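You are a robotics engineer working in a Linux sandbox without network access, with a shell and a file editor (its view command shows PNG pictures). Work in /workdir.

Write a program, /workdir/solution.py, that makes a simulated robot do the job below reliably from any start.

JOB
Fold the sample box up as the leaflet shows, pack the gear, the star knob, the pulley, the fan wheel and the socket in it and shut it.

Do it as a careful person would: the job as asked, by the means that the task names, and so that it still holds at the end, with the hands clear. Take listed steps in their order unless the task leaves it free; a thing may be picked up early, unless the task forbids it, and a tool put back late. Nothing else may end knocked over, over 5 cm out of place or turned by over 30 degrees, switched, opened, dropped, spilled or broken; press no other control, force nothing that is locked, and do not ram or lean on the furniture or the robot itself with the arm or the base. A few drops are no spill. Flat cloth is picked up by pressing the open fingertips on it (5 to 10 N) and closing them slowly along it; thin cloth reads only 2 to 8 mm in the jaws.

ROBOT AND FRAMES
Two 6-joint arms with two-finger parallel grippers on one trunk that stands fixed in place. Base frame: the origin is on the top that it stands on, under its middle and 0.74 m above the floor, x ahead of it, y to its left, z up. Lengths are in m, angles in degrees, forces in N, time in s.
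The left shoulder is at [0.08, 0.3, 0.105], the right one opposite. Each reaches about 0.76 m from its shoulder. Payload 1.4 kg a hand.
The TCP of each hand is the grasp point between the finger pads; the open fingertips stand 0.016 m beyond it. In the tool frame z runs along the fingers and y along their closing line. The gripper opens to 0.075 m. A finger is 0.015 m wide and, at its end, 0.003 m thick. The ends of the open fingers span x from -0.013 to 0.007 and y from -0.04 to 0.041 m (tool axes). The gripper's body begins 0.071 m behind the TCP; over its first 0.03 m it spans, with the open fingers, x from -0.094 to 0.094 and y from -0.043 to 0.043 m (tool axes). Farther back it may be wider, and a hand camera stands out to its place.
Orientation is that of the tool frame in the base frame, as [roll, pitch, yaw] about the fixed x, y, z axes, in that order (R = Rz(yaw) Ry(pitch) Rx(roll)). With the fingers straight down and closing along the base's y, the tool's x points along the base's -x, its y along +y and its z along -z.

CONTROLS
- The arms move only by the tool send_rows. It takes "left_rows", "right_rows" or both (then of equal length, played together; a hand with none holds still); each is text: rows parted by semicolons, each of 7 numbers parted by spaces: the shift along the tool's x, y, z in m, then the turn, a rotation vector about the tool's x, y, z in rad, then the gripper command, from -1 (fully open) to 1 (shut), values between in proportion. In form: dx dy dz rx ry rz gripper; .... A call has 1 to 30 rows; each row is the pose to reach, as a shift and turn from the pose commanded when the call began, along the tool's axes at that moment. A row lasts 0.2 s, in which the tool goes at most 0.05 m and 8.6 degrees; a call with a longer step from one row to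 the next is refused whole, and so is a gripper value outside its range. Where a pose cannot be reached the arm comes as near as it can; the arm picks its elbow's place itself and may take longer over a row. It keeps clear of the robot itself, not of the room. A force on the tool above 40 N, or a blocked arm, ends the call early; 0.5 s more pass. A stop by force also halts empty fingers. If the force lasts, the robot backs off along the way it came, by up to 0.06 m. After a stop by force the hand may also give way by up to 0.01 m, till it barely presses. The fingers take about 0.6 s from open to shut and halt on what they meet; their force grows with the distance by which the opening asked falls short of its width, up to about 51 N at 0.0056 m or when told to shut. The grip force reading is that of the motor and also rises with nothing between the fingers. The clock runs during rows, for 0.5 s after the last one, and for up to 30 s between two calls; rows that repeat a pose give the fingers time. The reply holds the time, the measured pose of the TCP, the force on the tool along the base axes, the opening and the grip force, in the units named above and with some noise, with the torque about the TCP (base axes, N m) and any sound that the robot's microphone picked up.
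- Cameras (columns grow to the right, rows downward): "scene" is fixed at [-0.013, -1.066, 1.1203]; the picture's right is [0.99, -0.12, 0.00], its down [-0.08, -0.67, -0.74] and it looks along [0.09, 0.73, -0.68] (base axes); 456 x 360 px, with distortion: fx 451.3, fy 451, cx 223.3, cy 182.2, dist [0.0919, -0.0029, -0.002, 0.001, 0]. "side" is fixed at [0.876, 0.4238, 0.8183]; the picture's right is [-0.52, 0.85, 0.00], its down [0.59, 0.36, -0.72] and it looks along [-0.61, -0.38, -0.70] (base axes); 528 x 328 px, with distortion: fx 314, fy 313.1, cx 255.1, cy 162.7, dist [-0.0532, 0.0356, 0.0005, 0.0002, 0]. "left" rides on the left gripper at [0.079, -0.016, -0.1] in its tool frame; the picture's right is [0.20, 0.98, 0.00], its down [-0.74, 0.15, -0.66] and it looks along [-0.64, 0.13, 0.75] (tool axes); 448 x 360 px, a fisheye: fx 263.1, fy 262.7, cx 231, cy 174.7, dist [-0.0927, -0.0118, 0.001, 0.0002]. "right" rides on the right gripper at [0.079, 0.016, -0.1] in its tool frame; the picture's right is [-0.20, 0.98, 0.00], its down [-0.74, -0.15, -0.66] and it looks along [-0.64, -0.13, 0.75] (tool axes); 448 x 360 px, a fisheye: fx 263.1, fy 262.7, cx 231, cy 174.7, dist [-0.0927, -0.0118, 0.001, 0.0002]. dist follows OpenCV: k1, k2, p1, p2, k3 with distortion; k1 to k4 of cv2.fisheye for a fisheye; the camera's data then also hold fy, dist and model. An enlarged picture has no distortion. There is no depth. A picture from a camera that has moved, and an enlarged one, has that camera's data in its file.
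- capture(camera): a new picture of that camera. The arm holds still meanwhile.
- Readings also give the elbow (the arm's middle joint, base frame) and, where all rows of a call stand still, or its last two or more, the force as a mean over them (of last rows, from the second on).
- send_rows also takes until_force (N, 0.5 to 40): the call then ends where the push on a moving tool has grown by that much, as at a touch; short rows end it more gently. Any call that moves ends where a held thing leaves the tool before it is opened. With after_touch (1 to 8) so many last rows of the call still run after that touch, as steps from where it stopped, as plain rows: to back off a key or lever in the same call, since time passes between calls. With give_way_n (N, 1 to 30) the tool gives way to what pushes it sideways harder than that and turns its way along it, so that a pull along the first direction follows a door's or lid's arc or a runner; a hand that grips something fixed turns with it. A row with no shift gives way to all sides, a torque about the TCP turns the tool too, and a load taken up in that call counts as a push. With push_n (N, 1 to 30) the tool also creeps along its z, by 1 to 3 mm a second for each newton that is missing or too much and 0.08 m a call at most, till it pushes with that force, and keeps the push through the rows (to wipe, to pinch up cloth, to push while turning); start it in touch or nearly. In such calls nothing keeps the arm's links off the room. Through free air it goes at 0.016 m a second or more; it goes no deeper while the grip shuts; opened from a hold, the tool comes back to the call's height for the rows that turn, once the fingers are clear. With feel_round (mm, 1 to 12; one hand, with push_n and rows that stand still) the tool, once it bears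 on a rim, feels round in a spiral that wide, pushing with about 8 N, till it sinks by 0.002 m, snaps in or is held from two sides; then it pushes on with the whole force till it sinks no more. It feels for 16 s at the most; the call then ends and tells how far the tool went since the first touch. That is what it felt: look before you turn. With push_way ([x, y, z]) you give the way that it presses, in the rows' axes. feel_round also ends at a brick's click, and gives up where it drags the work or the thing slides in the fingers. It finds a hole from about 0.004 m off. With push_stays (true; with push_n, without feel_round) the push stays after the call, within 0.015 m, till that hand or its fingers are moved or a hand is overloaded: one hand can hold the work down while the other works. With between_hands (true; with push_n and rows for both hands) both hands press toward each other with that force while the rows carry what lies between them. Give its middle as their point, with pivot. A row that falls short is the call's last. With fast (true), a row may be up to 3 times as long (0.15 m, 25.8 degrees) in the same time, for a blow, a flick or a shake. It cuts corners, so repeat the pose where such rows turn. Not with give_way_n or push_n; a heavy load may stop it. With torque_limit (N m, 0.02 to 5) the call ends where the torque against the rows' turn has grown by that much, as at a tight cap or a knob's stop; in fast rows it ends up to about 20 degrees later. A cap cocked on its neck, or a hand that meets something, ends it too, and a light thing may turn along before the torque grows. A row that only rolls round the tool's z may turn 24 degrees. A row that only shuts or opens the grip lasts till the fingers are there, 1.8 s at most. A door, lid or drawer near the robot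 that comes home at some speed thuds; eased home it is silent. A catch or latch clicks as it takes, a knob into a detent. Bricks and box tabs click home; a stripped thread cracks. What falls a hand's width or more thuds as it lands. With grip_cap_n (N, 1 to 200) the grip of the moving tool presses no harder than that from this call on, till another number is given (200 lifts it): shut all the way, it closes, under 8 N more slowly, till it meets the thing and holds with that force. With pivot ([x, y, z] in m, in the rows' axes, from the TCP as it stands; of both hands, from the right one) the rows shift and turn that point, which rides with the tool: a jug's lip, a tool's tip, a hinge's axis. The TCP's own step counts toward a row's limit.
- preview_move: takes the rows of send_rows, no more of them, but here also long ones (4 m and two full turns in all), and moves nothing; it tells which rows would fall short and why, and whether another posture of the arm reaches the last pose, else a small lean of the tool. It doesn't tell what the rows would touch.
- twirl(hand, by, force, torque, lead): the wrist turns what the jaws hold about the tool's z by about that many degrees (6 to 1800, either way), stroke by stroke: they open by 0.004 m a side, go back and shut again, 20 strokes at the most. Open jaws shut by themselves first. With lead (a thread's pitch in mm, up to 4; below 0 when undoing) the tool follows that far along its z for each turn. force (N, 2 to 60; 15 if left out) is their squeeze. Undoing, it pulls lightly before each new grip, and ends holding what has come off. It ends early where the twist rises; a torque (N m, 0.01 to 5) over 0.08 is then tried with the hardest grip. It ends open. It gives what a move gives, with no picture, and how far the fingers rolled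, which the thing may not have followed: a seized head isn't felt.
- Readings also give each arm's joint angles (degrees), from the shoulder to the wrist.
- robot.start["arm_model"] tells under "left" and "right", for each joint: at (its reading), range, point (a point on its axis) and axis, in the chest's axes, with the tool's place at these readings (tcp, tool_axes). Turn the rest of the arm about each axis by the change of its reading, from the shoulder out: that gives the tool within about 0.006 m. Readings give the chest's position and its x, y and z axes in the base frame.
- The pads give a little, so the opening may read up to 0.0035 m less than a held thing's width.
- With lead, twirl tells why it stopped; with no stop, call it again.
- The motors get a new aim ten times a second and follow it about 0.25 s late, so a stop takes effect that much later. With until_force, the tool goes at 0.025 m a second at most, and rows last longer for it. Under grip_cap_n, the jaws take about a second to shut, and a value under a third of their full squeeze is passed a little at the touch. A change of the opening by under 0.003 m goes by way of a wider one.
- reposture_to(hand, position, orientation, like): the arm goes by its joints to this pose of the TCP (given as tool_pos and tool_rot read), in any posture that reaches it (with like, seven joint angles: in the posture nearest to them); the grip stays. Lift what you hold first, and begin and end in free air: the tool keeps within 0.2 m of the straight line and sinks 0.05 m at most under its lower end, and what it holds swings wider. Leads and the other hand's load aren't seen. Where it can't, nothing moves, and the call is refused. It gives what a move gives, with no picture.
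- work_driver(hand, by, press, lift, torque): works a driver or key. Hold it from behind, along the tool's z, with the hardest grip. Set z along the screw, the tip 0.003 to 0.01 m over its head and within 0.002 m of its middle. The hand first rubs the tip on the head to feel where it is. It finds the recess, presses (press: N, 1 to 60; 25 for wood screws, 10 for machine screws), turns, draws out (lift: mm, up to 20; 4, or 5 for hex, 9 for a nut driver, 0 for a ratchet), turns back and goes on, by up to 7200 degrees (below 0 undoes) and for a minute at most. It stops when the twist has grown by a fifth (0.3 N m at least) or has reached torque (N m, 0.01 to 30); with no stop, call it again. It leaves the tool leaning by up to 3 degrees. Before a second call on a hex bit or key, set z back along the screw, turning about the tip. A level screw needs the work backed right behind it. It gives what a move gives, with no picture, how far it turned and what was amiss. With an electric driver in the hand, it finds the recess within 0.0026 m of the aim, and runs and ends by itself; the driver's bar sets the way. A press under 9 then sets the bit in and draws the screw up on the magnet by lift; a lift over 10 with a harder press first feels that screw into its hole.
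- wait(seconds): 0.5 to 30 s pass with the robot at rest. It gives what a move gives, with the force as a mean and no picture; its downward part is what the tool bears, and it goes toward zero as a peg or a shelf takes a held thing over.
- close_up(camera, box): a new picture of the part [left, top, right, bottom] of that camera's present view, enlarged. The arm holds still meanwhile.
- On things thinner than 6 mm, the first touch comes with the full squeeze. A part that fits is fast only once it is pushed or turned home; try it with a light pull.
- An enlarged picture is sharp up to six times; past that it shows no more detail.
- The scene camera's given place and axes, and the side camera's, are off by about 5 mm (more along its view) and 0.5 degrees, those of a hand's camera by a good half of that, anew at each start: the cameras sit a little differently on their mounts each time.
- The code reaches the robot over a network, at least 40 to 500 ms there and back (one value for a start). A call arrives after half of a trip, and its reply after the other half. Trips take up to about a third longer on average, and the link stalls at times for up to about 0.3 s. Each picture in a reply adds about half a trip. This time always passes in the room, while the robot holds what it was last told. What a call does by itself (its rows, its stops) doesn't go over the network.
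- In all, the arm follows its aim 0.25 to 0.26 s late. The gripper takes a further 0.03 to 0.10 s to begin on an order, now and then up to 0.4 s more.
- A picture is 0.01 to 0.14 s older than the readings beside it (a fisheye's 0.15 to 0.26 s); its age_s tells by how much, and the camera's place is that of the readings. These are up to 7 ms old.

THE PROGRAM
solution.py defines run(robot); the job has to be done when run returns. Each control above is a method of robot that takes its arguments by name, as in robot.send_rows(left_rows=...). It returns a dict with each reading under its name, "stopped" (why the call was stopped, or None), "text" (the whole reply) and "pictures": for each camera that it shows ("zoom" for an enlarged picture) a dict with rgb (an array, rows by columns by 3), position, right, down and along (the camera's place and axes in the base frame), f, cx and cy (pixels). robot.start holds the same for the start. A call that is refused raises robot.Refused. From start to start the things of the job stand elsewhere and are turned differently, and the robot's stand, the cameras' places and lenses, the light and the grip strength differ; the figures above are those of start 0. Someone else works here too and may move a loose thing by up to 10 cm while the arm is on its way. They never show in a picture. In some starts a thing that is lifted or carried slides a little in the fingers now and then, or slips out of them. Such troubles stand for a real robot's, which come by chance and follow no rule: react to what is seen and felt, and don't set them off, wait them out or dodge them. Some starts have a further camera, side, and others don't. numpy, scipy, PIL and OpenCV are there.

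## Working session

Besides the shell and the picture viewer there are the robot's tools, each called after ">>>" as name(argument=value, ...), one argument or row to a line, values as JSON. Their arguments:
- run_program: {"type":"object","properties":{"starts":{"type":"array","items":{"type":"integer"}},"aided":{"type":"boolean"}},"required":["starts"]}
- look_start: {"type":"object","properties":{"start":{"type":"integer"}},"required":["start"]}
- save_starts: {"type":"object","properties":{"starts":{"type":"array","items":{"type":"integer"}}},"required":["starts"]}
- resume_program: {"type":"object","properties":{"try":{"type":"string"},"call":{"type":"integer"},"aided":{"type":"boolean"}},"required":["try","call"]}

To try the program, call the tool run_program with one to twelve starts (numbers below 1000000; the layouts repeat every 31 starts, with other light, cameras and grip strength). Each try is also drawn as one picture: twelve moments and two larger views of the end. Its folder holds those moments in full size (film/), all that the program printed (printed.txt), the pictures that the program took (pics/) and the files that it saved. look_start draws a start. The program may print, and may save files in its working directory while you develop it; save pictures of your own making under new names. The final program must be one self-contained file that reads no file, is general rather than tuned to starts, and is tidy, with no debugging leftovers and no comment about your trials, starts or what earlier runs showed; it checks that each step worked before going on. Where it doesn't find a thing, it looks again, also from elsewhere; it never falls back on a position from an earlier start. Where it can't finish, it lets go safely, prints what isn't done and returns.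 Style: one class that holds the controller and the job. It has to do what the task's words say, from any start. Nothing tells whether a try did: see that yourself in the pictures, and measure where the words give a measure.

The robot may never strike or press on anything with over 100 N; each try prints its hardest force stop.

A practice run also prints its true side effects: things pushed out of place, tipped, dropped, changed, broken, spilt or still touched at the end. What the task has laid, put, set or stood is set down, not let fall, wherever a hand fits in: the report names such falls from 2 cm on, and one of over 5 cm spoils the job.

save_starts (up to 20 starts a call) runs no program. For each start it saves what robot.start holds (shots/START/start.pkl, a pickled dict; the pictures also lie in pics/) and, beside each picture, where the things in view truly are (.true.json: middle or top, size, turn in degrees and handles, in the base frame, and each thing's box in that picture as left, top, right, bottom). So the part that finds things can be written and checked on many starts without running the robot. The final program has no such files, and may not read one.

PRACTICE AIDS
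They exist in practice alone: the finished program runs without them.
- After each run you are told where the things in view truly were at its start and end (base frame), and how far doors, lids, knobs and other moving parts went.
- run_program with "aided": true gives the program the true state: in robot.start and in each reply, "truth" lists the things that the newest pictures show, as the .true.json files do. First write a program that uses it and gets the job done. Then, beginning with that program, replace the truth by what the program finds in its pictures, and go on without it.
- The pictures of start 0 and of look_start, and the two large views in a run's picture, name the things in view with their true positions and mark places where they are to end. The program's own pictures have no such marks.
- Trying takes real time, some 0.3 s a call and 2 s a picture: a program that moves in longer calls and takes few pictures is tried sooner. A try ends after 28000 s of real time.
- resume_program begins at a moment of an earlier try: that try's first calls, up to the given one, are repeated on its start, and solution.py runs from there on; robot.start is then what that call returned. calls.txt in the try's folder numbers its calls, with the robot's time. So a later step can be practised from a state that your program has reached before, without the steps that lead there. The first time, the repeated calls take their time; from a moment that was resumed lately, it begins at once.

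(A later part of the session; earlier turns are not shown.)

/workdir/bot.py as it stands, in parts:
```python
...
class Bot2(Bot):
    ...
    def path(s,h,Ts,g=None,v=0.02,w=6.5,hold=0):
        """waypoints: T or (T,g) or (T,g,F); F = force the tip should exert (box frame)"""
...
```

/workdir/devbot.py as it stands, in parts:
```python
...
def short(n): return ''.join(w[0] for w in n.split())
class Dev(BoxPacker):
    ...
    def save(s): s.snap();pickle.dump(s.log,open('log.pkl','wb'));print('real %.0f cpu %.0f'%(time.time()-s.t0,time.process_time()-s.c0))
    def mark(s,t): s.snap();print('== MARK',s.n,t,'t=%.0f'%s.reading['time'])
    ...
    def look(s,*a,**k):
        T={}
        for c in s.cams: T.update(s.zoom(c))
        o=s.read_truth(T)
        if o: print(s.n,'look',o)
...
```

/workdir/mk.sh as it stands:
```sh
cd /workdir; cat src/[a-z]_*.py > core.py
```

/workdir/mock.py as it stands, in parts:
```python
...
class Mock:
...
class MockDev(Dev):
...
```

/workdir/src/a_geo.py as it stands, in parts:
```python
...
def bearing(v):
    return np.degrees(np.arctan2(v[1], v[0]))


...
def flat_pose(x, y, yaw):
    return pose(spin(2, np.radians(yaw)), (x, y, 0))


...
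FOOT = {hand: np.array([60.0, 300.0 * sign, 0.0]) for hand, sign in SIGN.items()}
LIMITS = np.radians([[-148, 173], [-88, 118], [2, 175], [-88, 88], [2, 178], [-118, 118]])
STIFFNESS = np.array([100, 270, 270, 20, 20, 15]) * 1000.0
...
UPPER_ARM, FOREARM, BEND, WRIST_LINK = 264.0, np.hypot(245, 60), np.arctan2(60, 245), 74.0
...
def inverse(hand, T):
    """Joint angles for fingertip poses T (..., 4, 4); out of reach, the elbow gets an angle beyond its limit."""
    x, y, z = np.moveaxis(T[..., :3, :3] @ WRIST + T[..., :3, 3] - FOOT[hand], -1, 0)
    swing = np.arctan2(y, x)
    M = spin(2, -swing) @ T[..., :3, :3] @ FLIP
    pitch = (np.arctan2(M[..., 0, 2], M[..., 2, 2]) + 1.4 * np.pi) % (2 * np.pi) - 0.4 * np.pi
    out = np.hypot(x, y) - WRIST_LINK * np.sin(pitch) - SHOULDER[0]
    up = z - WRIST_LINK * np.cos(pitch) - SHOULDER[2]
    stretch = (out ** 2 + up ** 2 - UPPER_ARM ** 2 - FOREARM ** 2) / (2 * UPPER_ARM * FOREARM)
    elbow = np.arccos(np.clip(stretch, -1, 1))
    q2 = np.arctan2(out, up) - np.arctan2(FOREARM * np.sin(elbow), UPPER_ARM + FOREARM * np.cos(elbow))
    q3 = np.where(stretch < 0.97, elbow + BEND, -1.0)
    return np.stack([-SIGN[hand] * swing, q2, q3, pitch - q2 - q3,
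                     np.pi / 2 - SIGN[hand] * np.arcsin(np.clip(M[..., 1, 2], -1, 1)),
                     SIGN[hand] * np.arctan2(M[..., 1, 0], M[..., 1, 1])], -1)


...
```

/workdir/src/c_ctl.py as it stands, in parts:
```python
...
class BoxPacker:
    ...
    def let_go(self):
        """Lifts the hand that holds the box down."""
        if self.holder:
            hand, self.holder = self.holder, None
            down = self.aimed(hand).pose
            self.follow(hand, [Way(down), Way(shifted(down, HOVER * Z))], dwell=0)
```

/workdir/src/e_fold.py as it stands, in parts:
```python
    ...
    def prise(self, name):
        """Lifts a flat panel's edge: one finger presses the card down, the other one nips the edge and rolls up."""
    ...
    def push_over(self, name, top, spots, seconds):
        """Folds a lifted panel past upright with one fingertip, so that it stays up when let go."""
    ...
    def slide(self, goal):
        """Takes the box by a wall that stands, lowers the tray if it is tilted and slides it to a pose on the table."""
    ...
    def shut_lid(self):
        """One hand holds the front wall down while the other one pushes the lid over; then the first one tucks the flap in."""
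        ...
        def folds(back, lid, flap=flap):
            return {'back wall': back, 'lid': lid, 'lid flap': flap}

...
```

```bash
cd /workdir && cat src/e_fold.py
```

```text
    # ------------------------------------------------------------ folding

    def prise(self, name):
        """Lifts a flat panel's edge: one finger presses the card down, the other one nips the edge and rolls up."""
        p = PANELS[name]
        across = cross(p.out, Z)

        def jaws(roll, width, side, along, press=0, shut=False):
            anchor = p.hinge + across * along + p.out * (reach_of(name) - 70) + Z * CARD / 2
            middle = anchor + (p.out * cos(roll) + Z * sin(roll)) * width / 2
            return Way(tool(middle, p.out * sin(roll) - Z * cos(roll), side * across), 0 if shut else width, -press * Z)

        def raised(way, height):
            return way._replace(pose=shifted(way.pose, height * Z))

        options = [Option((28 - top) / 20 + abs(along) / 200, hand,
                          [raised(jaws(0, OPEN, side, along), HOVER), jaws(-3, OPEN, side, along), jaws(top, OPEN, side, along)],
                          (side, along, top))
                   for hand, side, along, top in product(HANDS, (1, -1), (0, 25, -25), (28, 22))]
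        option = self.alone(f'lift the {name}', options, [self.obstacles(family(name))])
        hand, (side, along, top) = option.hand, option.choice
        self.look()
        self.follow(hand, [raised(jaws(-3.5, OPEN, side, along), 8)])
        for roll, press, shrink in [(13, 20, 3)] + [(top, 28, 9)] * 3:
            self.follow(hand, [raised(jaws(-3.5, OPEN, side, along), 3)], dwell=0)
            self.follow(hand, [raised(jaws(-3.5, OPEN, side, along), 1), raised(jaws(-3.5, OPEN, side, along, 20), 1)], speed=5, dwell=0)
            self.aim[hand] = self.aim[hand]._replace(width=0)
            self.follow(hand, [raised(jaws(-3.3, 70, side, along, 20, True), 0.6)], dwell=4, grip_cap_n=11 if roll == top else 13)
            width = self.width(hand)
            self.follow(hand, [jaws(roll / 2, width - shrink / 3, side, along, press, True),
                               jaws(roll, width - shrink, side, along, press, True)], turn=4, dwell=0)
            self.note(f'nip {width:.1f} {self.width(hand):.1f} {self.reading[hand + "_grasp_force"]}')
            held, slack = self.reading[f'{hand}_grasp_force'] > 3, min(self.width(hand) + 7, OPEN)
            self.aim[hand] = self.aim[hand]._replace(width=slack)
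            self.follow(hand, [jaws(roll, slack, side, along, press), raised(jaws(roll, slack, side, along), 3)]
                        + [raised(jaws(roll, OPEN, side, along), 4)] * 2, dwell=0)
            if roll == top and held:
                break
        self.follow(hand, [raised(jaws(top / 2, OPEN, side, along), 30), option.ways[0]], grip_cap_n=200)
        self.folds[name] = 23.0
        self.look()

    def push_over(self, name, top, spots, seconds):
        """Folds a lifted panel past upright with one fingertip, so that it stays up when let go."""
        p = PANELS[name]
        across, far, start = cross(p.out, Z), reach_of(name), self.folds[name]
        overlap = np.clip(far * sin(start) - 4, 4, 10)

        def finger(angle, side, lean, slant, along, gap=0, load=1):
            def ray(a):
                return p.out * cos(a) + Z * sin(a)
            contact = max(angle, 99 - lean)
            spot = p.hinge + far * ray(angle) + CARD / 2 * ray(angle - 90) - overlap * ray(contact) + (2 + gap) * ray(contact - 90)
            force = crease_moment(name, max(angle, 90)) / (far - overlap) * ray(max(angle, 90) + 90)
            fingers = -ray(90 - lean) * cos(slant) + across * sin(slant)
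            return Way(tool(spot + across * along, fingers, side * across), 0, load * force)

        def above(way):
            return Way(shifted(way.pose, (HOVER - way.pose[2, 3]) * Z))

        options = []
        for grasp in product((1, -1), (12, 24, 2), (0, 18, -18), (0, 22, -22)):
            first = finger(start, *grasp, 10)
            cost = abs(grasp[1] - 12) / 100 + abs(grasp[2]) / 120 + abs(grasp[3]) / 300
            options += [Option(cost, hand, [above(first), first, finger(80, *grasp), finger(top, *grasp)], grasp) for hand in HANDS]
        option = self.with_holder(f'fold the {name}', options, [self.obstacles(family(name))], spots, [{name: 90}, {name: top}])
        hand, grasp = option.hand, option.choice
        self.look()
        self.follow(hand, [finger(start, *grasp, 10, 0)], dwell=0)
        self.follow(hand, [finger(start, *grasp, 0, 0)] + [finger(a, *grasp) for a in np.linspace(start, 95, 9)])
        load = self.trim(hand)
        if top > 95:
            self.follow(hand, [finger(a, *grasp, 0, load) for a in np.linspace(95, top, 9)[1:]])
            self.trim(hand)
        self.folds[name] = top
        self.note('over', hand)
        self.call('wait', seconds=seconds)
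        rest = sprung_back(top)
        self.follow(hand, [finger(a, *grasp, 3, 0) for a in np.linspace(top, rest - 20, 6)] + [above(finger(rest - 20, *grasp, 8))])
        self.folds[name] = rest
        self.look()

    def fold_ear(self, name, top=148, seconds=3):
        """Swings an ear inward, far past square, with the edge of the shut fingers."""
        p = PANELS[name]
        swing = np.sign(p.hinge[0] * p.hinge[1])
        poses = {}

        def finger(angle, turn, share, lead, slant, gap=0, load=1):
            if angle not in poses:
                side = self.folds[p.parent] - 7 * sin(min(angle, 90))
                poses[angle] = panel_poses({**self.folds, p.parent: side, name: angle})[name]
            inward = poses[angle][:3, 2]
            lean = np.interp(angle, [45, 115], [lead, 0])
            T = tool((0, 0, 0), -np.sign(p.hinge[0]) * X * sin(lean) + Y * sin(slant) - Z, heading(turn + swing * share * angle))
            thickness = (apply(T, FINGER_CORNERS) @ inward).max()
            spot = apply(poses[angle], p.hinge * (0.89, 1, 1) + 38 * p.out - (CARD / 2 + thickness + gap) * Z)
            return Way(shifted(T, spot), 0, load * inward * crease_moment(name, angle) / 38)

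        def above(way):
            return Way(shifted(way.pose, (HOVER + 8 - way.pose[2, 3]) * Z))

        options = []
        for grasp in product(range(0, 360, 30), (0, 0.5, 1), (28, 18), (0, 15, -15)):
            ways = [finger(a, *grasp, 12 * (a == 0)) for a in (0, 30, 60, 100, top)]
            blunt = sum(max(0, -way.pose[:3, 0] @ unit(way.force)) * weight for way, weight in zip(ways, (3, 3, 2, 1, 1)))
            cost = blunt / 12 + (28 - grasp[2]) / 40 + abs(grasp[3]) / 100
            options += [Option(cost, hand, [above(ways[0])] + ways, grasp) for hand in HANDS]
        spots = [(-np.sign(p.hinge[0]) * x, y) for x, y in ((45, 35), (45, 55), (20, 50), (50, 20))]
        option = self.with_holder(f'fold the {name}', options, [self.obstacles([name])], spots, [{name: 100}])
        hand, grasp = option.hand, option.choice
        self.look()
        self.follow(hand, [finger(0, *grasp, 12, 0)] + [finger(a, *grasp) for a in np.linspace(0, top, 16)])
        self.folds[name] = top
        self.note('over', hand)
        self.call('wait', seconds=seconds)
        self.follow(hand, [finger(a, *grasp, 3, 0) for a in np.linspace(top, 72, 6)] + [above(finger(72, *grasp, 5))])
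        self.folds[name] = sprung_back(top)
        self.look()

    def slide(self, goal):
        """Takes the box by a wall that stands, lowers the tray if it is tilted and slides it to a pose on the table."""
        walls = [name for name in ('left side', 'right side', 'front wall') if self.folds[name] > 65]
        move, tilt, level = inv(self.box) @ goal, self.folds['floor'], {'floor': 0.0}

        def floor(angle):
            return panel_poses({**self.folds, 'floor': angle})['floor']

        options = []
        for name, along, side, slant, hand in product(walls, (0, 30, -30), (1, -1), (0, 15, -15, 30, -30), HANDS):
            p = PANELS[name]
            across = cross(p.out, Z)
            middle = p.hinge + across * along + 22 * Z + p.out * (33 * cos(self.folds[name]) - 3.3 * (name == 'front wall'))
            grasp = tool(middle, across * sin(slant) - Z * cos(slant), side * across)
            over = grasp @ pose(p=-55 * Z)
            ways = [Way(T, 36) for T in (floor(tilt) @ over, floor(tilt) @ grasp, grasp, move @ grasp, move @ over)]
            options.append(Option(abs(along) / 300 + abs(slant) / 100, hand, ways, (name, along, side, slant)))
        tray = family('left side') + family('right side') + family('front wall')
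        scenes = [self.obstacles(tray + ['floor'])] * 2 + [self.obstacles(tray, level), self.obstacles(tray, level, move)]
        option = self.alone('slide the box', options, scenes)
        hand, grasp = option.hand, option.ways[2].pose
        self.look()
        self.follow(hand, option.ways[:2])
        self.grip(hand, 0, 25)
        self.note('pinch', hand)
        lowering = [Way(floor(angle) @ grasp) for angle in np.arange(tilt, 0, -6)]
        there = inv(self.box) @ goal @ grasp
        self.follow(hand, lowering + [Way(shifted(grasp, 3 * Z)), Way(shifted(there, 3 * Z)), Way(there)], speed=14, turn=4)
        self.box, self.folds['floor'] = goal, 0.0
        self.grip(hand, 36, dwell=1)
        self.follow(hand, [Way(grasp @ pose(p=-55 * Z), 36)])
        self.look()

    def station(self, inside, along=205):
        """A pose of the box with its front toward the table's edge and its middle this far from the edge."""
        middle = self.outward * (self.edge - inside) + cross(Z, self.outward) * along
        return flat_pose(*middle[:2], bearing(self.outward) + 90)

    def front_folds(self, wall, hook):
        return {**self.folds, 'front wall': wall, 'wall top': min(0.87 * hook, 90), 'inner wall': hook - min(0.87 * hook, 90)}

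    def fold_front(self, top=118):
        """Creases the overhanging inner wall between the jaws, pushes the front wall up and rolls the inner wall home."""
        def bending(lean, hook, *grasp, spare=0):
            inner = np.array([0, -114, 3.5 + spare])
            width = max(9, (inner - PANELS['wall top'].hinge - 48.8 * ray(hook)) @ leaning(90, lean + 90) + 1.5 + spare)
            return astride(inner, lean, width, (spare == 0) * (2.5 * sin(hook) * Y - 4 * Z), *grasp)

        def lifting(wall, *grasp, gap=0):
            contact = max(wall, 45)
            inner = PANELS['front wall'].hinge + 45.2 * ray(wall) - 9 * ray(contact) + (4 + gap) * ray(contact - 90)
            return astride(inner, 45, 0, 5.5 * (gap == 0) * ray(contact + 90), *grasp)

        def rolling(wall, hook, lean, width, load, *grasp, gap=0):
            T = panel_poses(self.front_folds(wall, hook))['inner wall']
            inner = apply(T, (0, -158, -gap - 2.5 * max(0, cos(wall + hook + lean - 90))))
            return astride(inner, lean, width, -load * Z, *grasp)

        def route(*grasp):
            fork = bending(50, 0, *grasp, spare=7)
            before = fork._replace(pose=shifted(fork.pose, -62 * Y))
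            bend = [bending(*stage, *grasp) for stage in ((50, 0), (35, 30), (15, 60), (0, 84), (-15, 104), (90 - top, top))]
            loose = bending(20, 58, *grasp, spare=4)
            away = loose._replace(pose=shifted(loose.pose, 70 * ray(60)))
            near = lifting(0, *grasp, gap=10)
            back = [bending(0, 84, *grasp, spare=2), loose, away, away] + [
                Way(shifted(near.pose, (0, y, z))) for y, z in ((-55, 72), (-55, 25), (-18, 0), (0, 0))]
            lift = [lifting(wall, *grasp) for wall in np.linspace(0, 97, 8)]
            over = [lifting(48, *grasp, gap=6), rolling(52, 56, 35, 0, 0, *grasp, gap=8)]
            roll = [rolling(*stage, *grasp) for stage in ((66, 68, 25, 0, 0), (78, 82, 10, 0, 1), (83, 90, 0, 54, 2), (86, 106, 0, 52, 3),
                                                          (89, 122, 0, 38, 5), (90, 140, 0, 30, 3))]
            roll += [astride(np.array([0, -50, z]), 0, 29, 0 * Z, *grasp) for z in (14, 6)]
            return [before._replace(pose=shifted(before.pose, 50 * Z)), before, fork], bend, back, lift, over, roll

        options = []
        for grasp in product((1, -1), (0, 15, 30, 40, -15, -30, -40), (0, 20, -20)):
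            start, bend, back, lift, over, roll = route(*grasp)
            ways = start + bend[2::3] + back[4::3] + lift[-1:] + roll[1::3]
            options += [Option(abs(grasp[1]) / 150 + abs(grasp[2]) / 200, hand, ways, grasp) for hand in HANDS]
        scene = self.obstacles(family('front wall') + ['left front ear', 'right front ear'])
        option = self.with_holder('fold the front wall', options, [scene], [(0, 50), (35, 50), (-35, 50)], [], leans=(15, 30, 42))
        hand = option.hand
        self.look()
        start, bend, back, lift, over, roll = route(*option.choice)
        self.follow(hand, start[1:], grip_cap_n=25)
        self.follow(hand, bend, speed=8)
        self.note('bend', hand)
        if not self.follow(hand, back): raise Trouble('stopped')
        self.follow(hand, lift, speed=8)
        self.trim(hand)
        self.note('lift', hand)
        self.follow(hand, over, speed=12)
        for part in (roll[:4], roll[4:6], roll[6:]):
            self.follow(hand, part, speed=6)
            self.note('roll', hand)
        home = Way(shifted(roll[-1].pose, -6 * Y))
        self.follow(hand, [home], dwell=5, grip_cap_n=50)
        self.note('shut', hand)
        self.grip(hand, 30)
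        press = astride(np.array([0, -72, 48]), 0, 0, -22 * Z, *option.choice)
        hover = Way(shifted(press.pose, 16 * Z))
        self.follow(hand, [hover._replace(width=30), hover, hover])
        self.follow(hand, [Way(press.pose), press], speed=4, dwell=3)
        self.note('press', hand)
        self.follow(hand, [Way(press.pose), Way(shifted(press.pose, 35 * Z))])
        self.folds = self.front_folds(90, 180)
        self.look()

    def lid_folds(self, back, lid):
        return {**self.folds, 'back wall': back, 'lid': lid}

    def fold_back(self, top=92):
        """Holds the back wall down and swings the overhanging tray up against it. The tray stays tilted."""
        def tilted(angle):
            return {'floor': angle, 'back wall': angle}

        def finger(angle, lean, side, slant, along, gap=0):
            contact = max(angle, 90 - lean)
            spot = PANELS['floor'].hinge + 154.5 * ray(angle) - 16 * ray(contact) + (4 + gap) * ray(contact - 90) + along * X
            push = 2.0 * (gap == 0) * ray(contact + 90)
            return Way(tool(spot, leaning(90, lean) * cos(slant) + X * sin(slant), side * X), 0, push)

        options = []
        for grasp in product((62, 52), (1, -1), (0, 15, 30, 42, -15, -30, -42), (0, 25, -25)):
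            first = finger(0, *grasp, 10)
            ways = [Way(shifted(first.pose, 45 * Z - 45 * Y)), first] + [finger(a, *grasp) for a in (30, 60, top)]
            cost = (62 - grasp[0]) / 50 + abs(grasp[2]) / 150 + abs(grasp[3]) / 200
            options += [Option(cost, hand, ways, grasp) for hand in HANDS]
        tray = [name for name in PANELS if name not in family('back wall')]
        option = self.with_holder('fold the back wall', options, [self.obstacles(tray)], [(0, 110)], [tilted(70), tilted(top)],
                                  leans=(20, 32, 44), towards=(180, 160, 200, 140, 220, 120, 240))
        hand, grasp = option.hand, option.choice
        self.look()
        self.follow(hand, [Way(shifted(option.ways[1].pose, -30 * Y)), Way(option.ways[1].pose)])
        for angles in ((0, 10, 20, 30), (40, 50, 60), (70, 80, top)):
            self.follow(hand, [finger(a, *grasp) for a in angles], speed=14)
            self.note('lift', hand)
        self.call('wait', seconds=4)
        last = finger(35, *grasp, 10)
        self.follow(hand, [finger(a, *grasp, 1) for a in np.linspace(top, 42, 6)] + [last, Way(last.pose @ pose(p=-45 * Z))], speed=14)
        self.folds.update(tilted(sprung_back(90)))
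        self.look()

    def shut_lid(self):
        """One hand holds the front wall down while the other one pushes the lid over; then the first one tucks the flap in."""
        back, lid, flap = (self.folds[name] for name in ('back wall', 'lid', 'lid flap'))

        def folds(back, lid, flap=flap):
            return {'back wall': back, 'lid': lid, 'lid flap': flap}

        def on(name, y, gap, *angles):
            T = panel_poses({**self.folds, **folds(*angles)})[name]
            return apply(T, (0, y, -gap)), T[:3, 2]

        def pushing(back, lid, y, width, load, *grasp, gap=0):
            spot, inward = on('lid', y, 2.5 + gap, back, lid)
            return astride(spot + leaning(90, 30) * width, -60, width, load * inward, *grasp)

        def clasping(lid, push, *grasp):
            wall = np.array([0, 78.3, 33])
            span = wall - on('lid', 158, 0.5, 90, lid)[0]
            return astride(wall, np.degrees(np.arctan2(span[2], span[1])), np.linalg.norm(span), -push * Y - 2.5 * sin(lid) * Z, *grasp)

        def tucking(lid, flap, load, *grasp, gap=0):
            spot, inward = on('lid flap', 283, 1.5 + gap, 90, lid, flap)
            return astride(spot, 45, 0, load * inward, *grasp)

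        rising = [(a, lid + 6 * (a - back) / (80 - back)) for a in np.linspace(back, 80, 5)]
        stages = [(back, lid)] * 2 + [rising[2], rising[-1], (88, lid + 6), (90, 40), (90, 68)]

        def rear_route(*grasp):
            first = pushing(back, lid, 240, 0, 0, *grasp, gap=15)
            rise = [pushing(*stage, 240, 0, k / 4, *grasp) for k, stage in enumerate(rising)]
            over = [pushing(84, lid + 6, 200, 0, 1.5, *grasp), pushing(88, lid + 8, 162, 45, 2.4, *grasp), clasping(40, 5, *grasp)]
            return [Way(first.pose @ pose(p=-40 * Z)), first], rise, over, [clasping(a, 5, *grasp) for a in (54, 68)]

        def front_route(*grasp):
            hold = astride(np.array([0, -72.5, 49.5]), 45, 0, -16 * Z, *grasp)
            first = tucking(68, flap, 0, *grasp, gap=12)
            around = [Way(shifted(hold.pose, d)) for d in (4 * Z, 6 * Z - 45 * Y, 55 * Z - 45 * Y)] + [first]
            tuck = [tucking(*stage, *grasp) for stage in ((68, flap, 0), (69, 80, 3), (70, 98, 5), (72, 108, 5.5), (77, 106, 5), (80, 100, 4))]
            return [Way(shifted(hold.pose, 30 * Z)), hold], around, tuck, astride(np.array([0, -52, 47]), 25, 0, -4 * Z, *grasp)

        rears, fronts = [], []
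        for hand, grasp in product(HANDS, product((1, -1), (0, 15, 30, 42, -15, -30, -42), (0, 25, -25))):
            cost = abs(grasp[1]) / 150 + abs(grasp[2]) / 200
            start, rise, over, clasp = rear_route(*grasp)
            rears.append(Option(cost, hand, start + rise[2::2] + over[1:] + clasp[1:], grasp))
            start, around, tuck, press = front_route(*grasp)
            fronts.append(Option(cost, hand, start + around[2:] + [tuck[-1], press], grasp))
        self.let_go()
        touched = ['lid', 'back wall', 'lid flap', 'front wall', 'wall top', 'inner wall', 'left front ear', 'right front ear']
        rear, front = self.choose('shut the lid', self.rate(rears, [self.obstacles(touched, folds(*stage)) for stage in stages]),
                                  self.rate(fronts, [self.obstacles(touched)]))
        self.clear_away(rear.hand, front)
        self.approach(front.hand, front.ways[0])
        self.look()
        (_, hold), around, tuck, press = front_route(*front.choice)
        self.follow(front.hand, [Way(shifted(hold.pose, 5 * Z)), Way(hold.pose), hold], speed=8)
        self.holder = front.hand
        start, rise, over, clasp = rear_route(*rear.choice)
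        self.approach(rear.hand, start[0])
        self.look()
        self.follow(rear.hand, start[1:] + rise, speed=14)
        self.note('rise', rear.hand)
        for way in over + clasp:
            self.follow(rear.hand, [way], speed=10)
            self.note('over', rear.hand)
        self.follow(rear.hand, [clasping(68, 0, *rear.choice)])
        self.note('relax', rear.hand)
        self.holder = None
        self.folds.update(folds(90, 68))
        self.follow(front.hand, [Way(hold.pose)] + around, speed=14)
        self.look()
        self.mark('clasped')
        for way in tuck:
            self.follow(front.hand, [way], speed=8)
            self.note('tuck', front.hand)
        self.follow(rear.hand, [clasping(81, 0, *rear.choice)])
        self.follow(front.hand, [Way(shifted(tuck[-1].pose, -15 * Y)), Way(shifted(press.pose, 45 * Z - 30 * Y)), Way(shifted(press.pose, 35 * Z))])
        self.note('free', front.hand)
        self.follow(front.hand, [press], speed=5, dwell=3)
        self.note('press', front.hand)
        self.follow(rear.hand, [Way(self.aimed(rear.hand).pose @ pose(p=-60 * Z), 42)])
        self.follow(front.hand, [Way(shifted(press.pose, 50 * Z))], speed=8)
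        self.folds.update(folds(90, 90, 90))
        self.look()
```

```bash
cd /workdir && sh mk.sh && cat > solution.py <<'EOF'
import sys;sys.path.insert(0,'/workdir')
from devbot import *
def run(robot):
    b=Dev(robot,'043_start1',309)
    b.view=((0,120,40),500)
    try:
        b.cams=('scene','side')
        b.look()
        b.push_over('left lid wing',162,[(45,190),(45,220),(20,230)],3);b.push_over('right lid wing',162,[(-30,190),(-45,220),(-20,230),(-30,160)],3)
        b.push_over('lid flap',102,[(0,170),(30,170),(-30,170)],1)
        b.mark('creased')
        b.slide(flat_pose(300,-40,45));b.mark('lowered')
        b.shut_lid()
    finally: b.save()
EOF
cat mock.py m1.py
```

```text
from devbot import *
from scipy.spatial.transform import Rotation as Ro
class Refused(Exception): pass
class Mock:
    Refused=Refused
    def __init__(s,start):
        s.start=pickle.load(open(f'/workdir/shots/{start}/start.pkl','rb'));s.r={k:v for k,v in s.start.items() if k.startswith(('left','right','time'))};s.r.update(stopped=None,text='');s.calls=0
    def send_rows(s,**a):
        s.calls+=1
        for h in HANDS:
            if h+'_rows' not in a: continue
            T0=pose(Ro.from_euler('xyz',s.r[h+'_tool_rot'],degrees=True).as_matrix(),s.r[h+'_tool_pos']);P=np.eye(4);rows=[np.array(r.split(),float) for r in a[h+'_rows'].split(';')];assert len(rows)<=30
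            for r in rows:
                T=nudge(r[:6]);d,w=apart(P,T);P=T
                if d>.05 or w>8.6: raise Refused(f'step {d} {w}')
            T=T0@T;s.r[h+'_tool_pos']=list(T[:3,3]);s.r[h+'_tool_rot']=list(Ro.from_matrix(T[:3,:3]).as_euler('xyz',degrees=True))
            s.r[h+'_width']=(1-r[6])*.0375 if r[6]<1 or a.get('grip_cap_n',200)!=12 else .068
        s.r['time']+=.2*len(rows)+.8;return dict(s.r)
    def wait(s,seconds): s.r['time']+=seconds;return dict(s.r)
class MockDev(Dev):
    def look(s,*a,**k): pass
    def note(s,*a,**k): pass
    def snap(s): pass
def setup(b,start):
    tr={}
    for c in('scene','side','left','right'): tr.update({t['name']:t for t in json.load(open(f'/workdir/shots/{start}/pics/000_{c}.true.json'))['things']})
    b.read_truth(tr);a,d=pickle.load(open('/workdir/edges.pkl','rb'))[start]
    b.outward,b.edge=(heading(-45),325.) if a<-20 else (heading(0),d*1e3)
    b.parts={k:np.array(t['centre'])*1e3+(0,0,9) for k,t in tr.items() if k in('gear','star knob','pulley','fan wheel','socket')}
from mock import *
def job(b):
    for n in('left side','right side'): b.prise(n)
    b.push_over('left side',140,[(30,0),(50,0),(30,40),(30,-40)],8);b.push_over('right side',140,[(-30,0),(-10,0),(-30,40),(-30,-40)],8)
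    b.slide(b.station(105));b.mark("st1")
    b.fold_ear('right front ear');b.fold_ear('left front ear');b.fold_front()
    b.slide(b.station(12));b.mark('st2');b.fold_ear('left back ear');b.fold_ear('right back ear')
    b.fold_back()
    for n in('left lid wing','right lid wing','lid flap'): b.prise(n)
    b.push_over('left lid wing',162,[(45,190),(45,220),(20,230)],3);b.push_over('right lid wing',162,[(-30,190),(-45,220),(-20,230),(-30,160)],3)
    b.push_over('lid flap',102,[(0,170),(30,170),(-30,170)],1)
    b.slide(b.station(125));b.mark('st3');b.parts={};b.shut_lid()
if __name__=='__main__':
  for st in map(int,sys.argv[1:]):
    m=Mock(st);b=MockDev(m);setup(b,st);print('START',st)
    try: job(b)
    except Trouble as e: print('TROUBLE',e,traceback.extract_tb(e.__traceback__)[2].name)
    print('t %.0f calls %d cpu %.0f'%(m.r['time'],m.calls,time.process_time()-b.c0))
```

>>> resume_program(
  try="043_start1",
  call=309,
  aided=true,
)

```text
start 1: the program crashed; ended at 717 s after 66 calls; force stops 0; side effects: sample box left side is still touched; picture: runs/044_start1/film.png
truly, at the start (base frame, m): sample box middle [0.224, 0.011, 0.002], turned 70.0 degrees; gear middle [0.411, 0.369, 0.017], turned -142.0 degrees; sample box inside top [0.223, 0.011, 0.003], turned 70.0 degrees; star knob middle [0.348, 0.32, 0.017], turned -142.0 degrees; pulley middle [0.459, 0.308, 0.017], turned -142.0 degrees; fan wheel middle [0.396, 0.258, 0.017], turned -142.0 degrees; socket middle [0.507, 0.246, 0.017], turned -142.0 degrees; sample board middle [0.424, 0.288, 0.004], turned -142.0 degrees; sample box left front ear middle [0.283, -0.126, 0.002], turned to -0.0 degrees (shut 90.0, open 0.0); sample box right front ear middle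 [0.357, 0.079, 0.002], turned to -0.0 degrees (shut 90.0, open 0.0); sample box right side middle [0.261, 0.114, 0.002], turned to 0.0 degrees (shut 90.0, open 0.0); sample box inner wall middle [0.366, -0.04, 0.002], turned to 0.0 degrees (shut 90.0, open 0.0); sample box wall top middle [0.342, -0.032, 0.002], turned to -0.0 degrees (shut 90.0, open 0.0); sample box right back ear middle [0.169, 0.147, 0.002], turned to 0.0 degrees (shut 90.0, open 0.0); sample box front wall middle [0.318, -0.023, 0.002], turned to -0.0 degrees (shut 90.0, open 0.0); sample box left side middle [0.187, -0.092, 0.002], turned to 0.0 degrees (shut 90.0, open 0.0)
truly, at the end (base frame, m): sample box middle [0.357, -0.096, 0.047], turned 41.0 degrees; gear middle [0.411, 0.369, 0.017], turned -142.0 degrees; sample box inside top [0.355, -0.094, 0.047], turned 41.0 degrees; star knob middle [0.348, 0.32, 0.017], turned -142.0 degrees; pulley middle [0.459, 0.308, 0.017], turned -142.0 degrees; fan wheel middle [0.396, 0.258, 0.017], turned -142.0 degrees; socket middle [0.507, 0.246, 0.017], turned -142.0 degrees; sample box left side middle [0.282, -0.143, 0.065], turned to 89.3 degrees (shut 90.0, open 0.0); sample box left back ear middle [0.262, -0.081, 0.021], turned to 86.8 degrees (shut 90.0, open 0.0); sample box left front ear middle [0.343, -0.169, 0.109], turned to 89.6 degrees (shut 90.0, open 0.0); sample box inner wall middle [0.385, -0.128, 0.107], turned to 88.1 degrees (shut 90.0, open 0.0); sample box wall top middle [0.378, -0.121, 0.127], turned to 91.0 degrees (shut 90.0, open 0.0); sample box front wall middle [0.388, -0.133, 0.111], turned to 89.4 degrees (shut 90.0, open 0.0); sample box back wall middle [0.301, -0.032, 0.002], turned to 36.5 degrees (shut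 90.0, open 0.0); sample box right back ear middle [0.354, 0.0, 0.021], turned to 85.8 degrees (shut 90.0, open 0.0); sample box left lid wing middle [0.177, -0.012, 0.019], turned to 94.8 degrees (shut 90.0, open 0.0)
truly, parts that move: sample box left front ear turns from 90 (shut) to 0 (open) degrees: -0 at the start, -0 to 89.6 on the way, 89.6 at the end; sample box right front ear turns from 90 (shut) to 0 (open) degrees: -0 at the start, -0 to 89.6 on the way, 89.6 at the end; sample box right side turns from 90 (shut) to 0 (open) degrees: 0 at the start, 0 to 90.3 on the way, 90.2 at the end; sample box inner wall turns from 90 (shut) to 0 (open) degrees: 0 at the start, 0 to 88.1 on the way, 88.1 at the end; sample box wall top turns from 90 (shut) to 0 (open) degrees: -0 at the start, -0 to 91.2 on the way, 91 at the end; sample box right back ear turns from 90 (shut) to 0 (open) degrees: 0 at the start, 0 to 86.6 on the way, 85.8 at the end; sample box front wall turns from 90 (shut) to 0 (open) degrees: -0 at the start, -0 to 89.4 on the way, 89.4 at the end; sample box left side turns from 90 (shut) to 0 (open) degrees: 0 at the start, 0 to 89.5 on the way, 89.3 at the end
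311 look moved [-17.6 -3.3] -5 lf=0
  fold the left lid wing: r (1, 12, 18, 22) m0.48 (13) | (180, 15, 50) [45 220] m0.84
314 look rlw=40
318 look bw=37 f=37
326 over r at [-59 226 12.2] lag [1.1 0.5 0.8] F [2.8 0.3 3.7] w 0.1 llw=162
330 look llw=94
  fold the right lid wing: l (-1, 12, 0, 0) m1.00 (18) | (135, 15, 50) [-45 220] m0.79
345 over l at [59 205 12.6] lag [-0.7 -0.7 0.4] F [1.2 0.6 4.8] w 0.0 rlw=154
349 look rlw=89
  fold the lid flap: l (1, 12, 0, 0) m1.00 (47) | (225, 15, 0) [30 170] m0.87
363 over l at [-0.3 262 34] lag [0.3 -0.5 -0.0] F [-0.7 -1.0 0.9] w 0.0 
== MARK 367 creased t=701
  slide the box: l ('left side', 0, 1, -15) [-87 29 65]
375 pinch l at [-87 29 65] lag [-0.1 -0.1 0.0] F [-0.2 -0.4 -0.9] w 2.5 moved [-4.5 -0.2] -1 
real 174 cpu 2
Traceback (most recent call last):
  File "solution.py", line 12, in run
    b.slide(flat_pose(300,-40,45));b.mark('lowered')
    ~~~~~~~^^^^^^^^^^^^^^^^^^^^^^^
  File "/workdir/core.py", line 722, in slide
    self.follow(hand, lowering + [Way(shifted(grasp, 3 * Z)), Way(shifted(there, 3 * Z)), Way(there)], speed=14, turn=4)
    ~~~~~~~~~~~^^^^^^^^^^^^^^^^^^^^^^^^^^^^^^^^^^^^^^^^^^^^^^^^^^^^^^^^^^^^^^^^^^^^^^^^^^^^^^^^^^^^^^^^^^^^^^^^^^^^^^^^^
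  File "/workdir/core.py", line 392, in follow
    raise Trouble(f'the {hand} arm cannot reach')
core.Trouble: the left arm cannot reach
```

View /workdir/runs/044_start1/film.png

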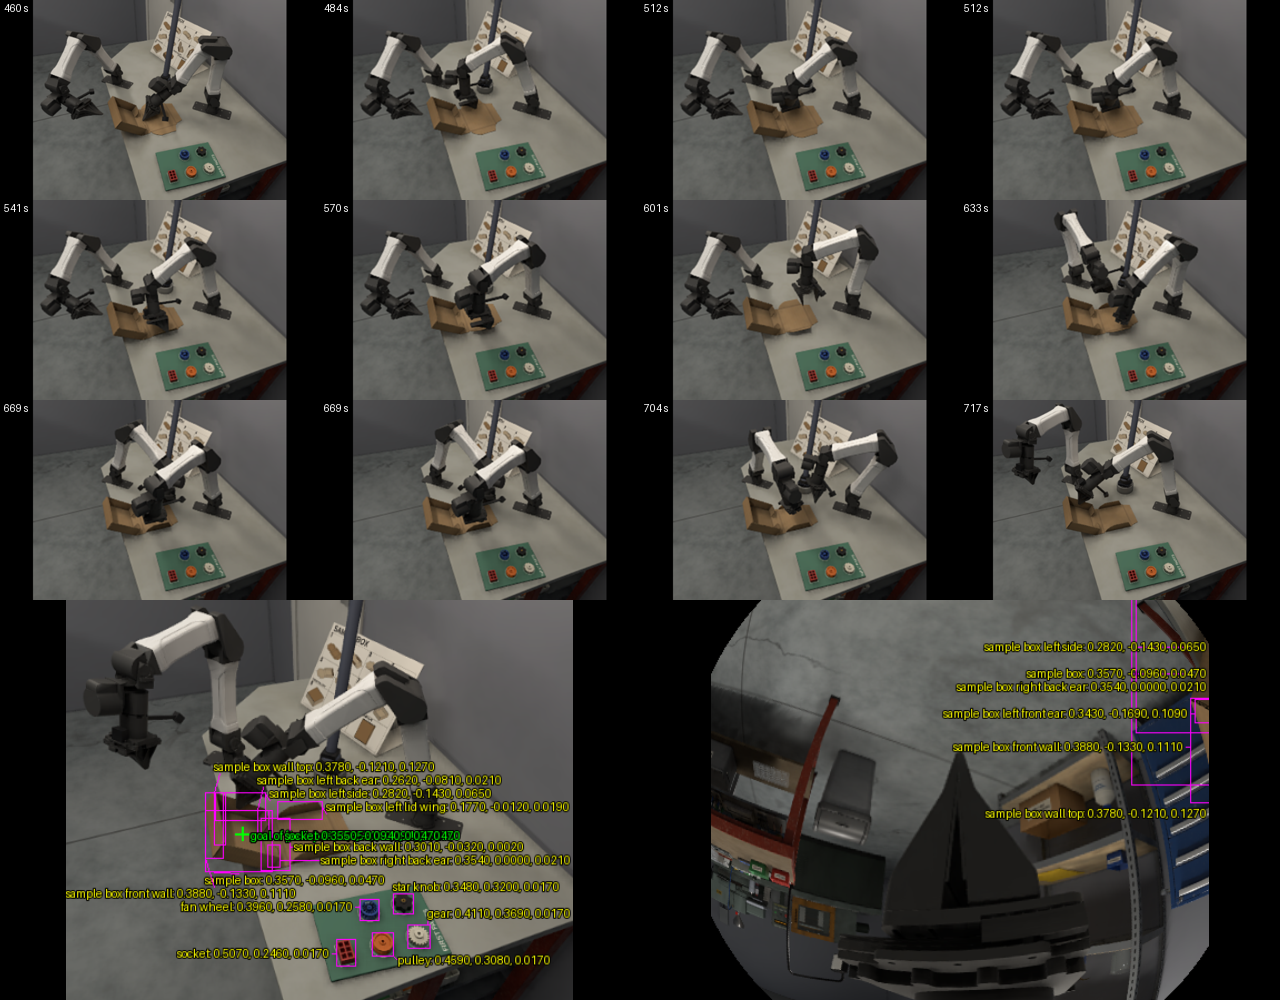

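```bash
cd /workdir && cat > /tmp/d1.py <<'EOF'
import sys;sys.path.insert(0,'/workdir')
from mock import *
m=Mock(1);b=MockDev(m,'044_start1',367);m.r.update(b.reading)
print(b.box[:2,3],bearing(b.box[:,0]),{short(k):round(v) for k,v in b.folds.items()},b.offsets)
of=b.follow
def f(hand,ways,**k):
    for w in ways: print(np.degrees(inverse(hand,b.box@w.pose)))
    return of(hand,ways,**k)
b.follow=f
b.slide(flat_pose(300,-40,45))
EOF
python3 /tmp/d1.py 2>&1 | tail -30
```

```text
[369 -104] 41.97269031216592 {'fw': 89, 'wt': 91, 'iw': 88, 'bw': 37, 'l': 0, 'lf': 0, 'ls': 89, 'lfe': 90, 'lbe': 87, 'llw': 95, 'rs': 90, 'rfe': 90, 'rbe': 86, 'rlw': 89, 'f': 37} {'left': array([0.0, -0.0, 0.0, -0.0, 0.0, 0.0]), 'right': array([0.0, -0.0, 0.0, -0.0, 0.0, -0.0])}
[53 33 87 51 79 -2.7]
[53 30 74 66 79 -2.7]
  slide the box: l ('left side', 0, 1, -15) [-87 29 65]
[70 5.5 115 9.2 107 13.8]
[67 16.4 110 2.7 105 12.2]
[67 16.4 110 2.7 105 12.2]
[67 16.4 110 2.7 105 12.2]
[66 21 102 13.0 103 12.9]
[65 26 92 23 101 13.4]
[64 32 82 33 99 13.8]
[64 39 70 44 97 13.9]
[63 47 56 56 96 13.9]
[62 59 35 70 94 13.8]
[62 63 -57 160 94 13.7]
[66 34 78 54 95 21]
[66 34 79 53 95 21]
Traceback (most recent call last):
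  File "/tmp/d1.py", line 10, in <module>
    b.slide(flat_pose(300,-40,45))
    ~~~~~~~^^^^^^^^^^^^^^^^^^^^^^^
  File "/workdir/core.py", line 722, in slide
    self.follow(hand, lowering + [Way(shifted(grasp, 3 * Z)), Way(shifted(there, 3 * Z)), Way(there)], speed=14, turn=4)
    ~~~~~~~~~~~^^^^^^^^^^^^^^^^^^^^^^^^^^^^^^^^^^^^^^^^^^^^^^^^^^^^^^^^^^^^^^^^^^^^^^^^^^^^^^^^^^^^^^^^^^^^^^^^^^^^^^^^^
  File "/tmp/d1.py", line 8, in f
    return of(hand,ways,**k)
  File "/workdir/core.py", line 392, in follow
    raise Trouble(f'the {hand} arm cannot reach')
core.Trouble: the left arm cannot reach
```

```bash
cd /workdir && python3 - <<'EOF'
import re
p='src/a_geo.py';s=open(p).read()
s=s.replace("[-88, 118], [2, 175],","[-88, 118], [26, 175],")
s=s.replace('''    """Joint angles for fingertip poses T (..., 4, 4); out of reach, the elbow gets an angle beyond its limit."""''','''    """Joint angles for fingertip poses T (..., 4, 4); out of reach, the elbow is straighter than its limit."""''')
s=s.replace("    q3 = np.where(stretch < 0.97, elbow + BEND, -1.0)\n","    q3 = elbow + BEND\n")
open(p,'w').write(s)
EOF
sh mk.sh; python3 /tmp/d1.py 2>&1 | tail -14
cat > solution.py <<'EOF'
import sys;sys.path.insert(0,'/workdir')
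from devbot import *
def run(robot):
    b=Dev(robot,'044_start1',367)
    b.view=((0,120,40),500)
    try:
        b.cams=('scene','side')
        b.let_go();b.look()
        for i in range(2):
            if b.folds['lid flap']<15: b.prise('lid flap')
        if b.folds['lid flap']<45: b.push_over('lid flap',102,[(0,170),(30,170),(-30,170)],1)
        b.mark('creased')
        b.slide(flat_pose(300,-40,45));b.mark('lowered')
        b.shut_lid()
    finally: b.save()
EOF
```

```text
[45 14.5 96 53 127 -6.9]
[45 14.5 96 53 127 -6.9]
[45 14.5 96 53 127 -6.9]
[41 14.0 97 51 120 -9.8]
[37 14.2 98 49 113 -12.2]
[33 15.1 98 48 106 -14.3]
[29 16.7 98 47 99 -16.3]
[25 19.0 98 47 92 -18.1]
[22 22 97 47 86 -19.7]
[21 22 96 47 85 -20]
[35 16.2 104 45 88 -9.3]
[35 16.4 105 44 88 -9.3]
[35 16.4 105 44 88 -9.3]
[35 11.0 99 55 87 -9.7]
```

>>> resume_program(
  try="044_start1",
  call=367,
  aided=true,
)

```text
start 1: the program crashed; ended at 805 s after 57 calls; force stops 0; side effects: sample box roll is still touched; picture: runs/045_start1/film.png
truly, at the start (base frame, m): sample box middle [0.224, 0.011, 0.002], turned 70.0 degrees; gear middle [0.411, 0.369, 0.017], turned -142.0 degrees; sample box inside top [0.223, 0.011, 0.003], turned 70.0 degrees; star knob middle [0.348, 0.32, 0.017], turned -142.0 degrees; pulley middle [0.459, 0.308, 0.017], turned -142.0 degrees; fan wheel middle [0.396, 0.258, 0.017], turned -142.0 degrees; socket middle [0.507, 0.246, 0.017], turned -142.0 degrees; sample board middle [0.424, 0.288, 0.004], turned -142.0 degrees; sample box left front ear middle [0.283, -0.126, 0.002], turned to -0.0 degrees (shut 90.0, open 0.0); sample box right front ear middle [0.357, 0.079, 0.002], turned to -0.0 degrees (shut 90.0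, open 0.0); sample box right side middle [0.261, 0.114, 0.002], turned to 0.0 degrees (shut 90.0, open 0.0); sample box inner wall middle [0.366, -0.04, 0.002], turned to 0.0 degrees (shut 90.0, open 0.0); sample box wall top middle [0.342, -0.032, 0.002], turned to -0.0 degrees (shut 90.0, open 0.0); sample box right back ear middle [0.169, 0.147, 0.002], turned to 0.0 degrees (shut 90.0, open 0.0); sample box front wall middle [0.318, -0.023, 0.002], turned to -0.0 degrees (shut 90.0, open 0.0); sample box left side middle [0.187, -0.092, 0.002], turned to 0.0 degrees (shut 90.0, open 0.0)
truly, at the end (base frame, m): sample box middle [0.299, -0.041, 0.002], turned 45.0 degrees; gear middle [0.411, 0.369, 0.017], turned -142.0 degrees; sample box inside top [0.298, -0.04, 0.003], turned 45.0 degrees; star knob middle [0.348, 0.32, 0.017], turned -142.0 degrees; pulley middle [0.459, 0.308, 0.017], turned -142.0 degrees; fan wheel middle [0.396, 0.258, 0.017], turned -142.0 degrees; socket middle [0.507, 0.246, 0.017], turned -142.0 degrees; sample box wall top middle [0.351, -0.092, 0.046], turned to 90.9 degrees (shut 90.0, open 0.0); sample box lid flap middle [0.138, 0.121, 0.131], turned to 52.9 degrees (shut 90.0, open 0.0); sample box front wall middle [0.353, -0.095, 0.024], turned to 90.5 degrees (shut 90.0, open 0.0); sample box inner wall middle [0.348, -0.09, 0.024], turned to 88.2 degrees (shut 90.0, open 0.0); sample box left front ear middle [0.31, -0.134, 0.024], turned to 90.8 degrees (shut 90.0, open 0.0); sample box lid middle [0.179, 0.08, 0.071], turned to -0.3 degrees (shut 90.0, open 0.0); sample box left side middle [0.238, -0.102, 0.024], turned to 89.4 degrees (shut 90.0, open 0.0); sample box right side middle [0.36, 0.02, 0.024], turned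 to 90.2 degrees (shut 90.0, open 0.0); sample box left lid wing middle [0.127, 0.017, 0.086], turned to 96.3 degrees (shut 90.0, open 0.0)
truly, parts that move: sample box left front ear turns from 90 (shut) to 0 (open) degrees: -0 at the start, -0 to 90.8 on the way, 90.8 at the end; sample box right front ear turns from 90 (shut) to 0 (open) degrees: -0 at the start, -0 to 89.6 on the way, 89.6 at the end; sample box right side turns from 90 (shut) to 0 (open) degrees: 0 at the start, 0 to 90.4 on the way, 90.2 at the end; sample box inner wall turns from 90 (shut) to 0 (open) degrees: 0 at the start, 0 to 88.2 on the way, 88.2 at the end; sample box wall top turns from 90 (shut) to 0 (open) degrees: -0 at the start, -0 to 91.1 on the way, 90.9 at the end; sample box right back ear turns from 90 (shut) to 0 (open) degrees: 0 at the start, 0 to 85.9 on the way, 85.7 at the end; sample box front wall turns from 90 (shut) to 0 (open) degrees: -0 at the start, -0 to 90.5 on the way, 90.5 at the end; sample box left side turns from 90 (shut) to 0 (open) degrees: 0 at the start, 0 to 89.4 on the way, 89.4 at the end
  lift the lid flap: l (1, 0, 22) [0.0 268 1.0]
379 nip 64.9 61.5 8.9 
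384 nip 65.9 55.4 7.5 
388 look lf=25
  fold the lid flap: l (1, 12, 0, 0) m1.00 (48) | (225, 15, 0) [30 170] m0.87
401 over l at [1.0 263 29] lag [-1.0 -1.0 -0.9] F [0.4 3.9 0.6] w 0.0 lf=94
405 look lf=53
== MARK 405 creased t=765
  slide the box: l ('right side', 0, -1, 15) [86 28 64]
413 pinch l at [87 28 64] lag [-1.1 -0.6 0.1] F [0.9 -1.1 0.2] w 2.4 moved [-1.7 0.2] -0 
418 look f=0
== MARK 418 lowered t=790
  shut the lid: l (1, 0, 0) m1.00 (10) | (-1, 30, 0) [-0.0 -53] m0.80
  >> 424 left hand out of reach, approached as far as the arm can: row 17 (row 17: the arm would meet the robot's body; short by 0.003 m and 1.0 degrees)
real 113 cpu 2
Traceback (most recent call last):
  File "solution.py", line 14, in run
    b.shut_lid()
    ~~~~~~~~~~^^
  File "/workdir/core.py", line 896, in shut_lid
    self.approach(rear.hand, start[0])
    ~~~~~~~~~~~~~^^^^^^^^^^^^^^^^^^^^^
  File "/workdir/core.py", line 530, in approach
    self.travel(hand, goal, way.width)
    ~~~~~~~~~~~^^^^^^^^^^^^^^^^^^^^^^^
  File "/workdir/core.py", line 474, in travel
    raise Trouble(f'the {hand} arm was stopped on its way')
core.Trouble: the left arm was stopped on its way
```

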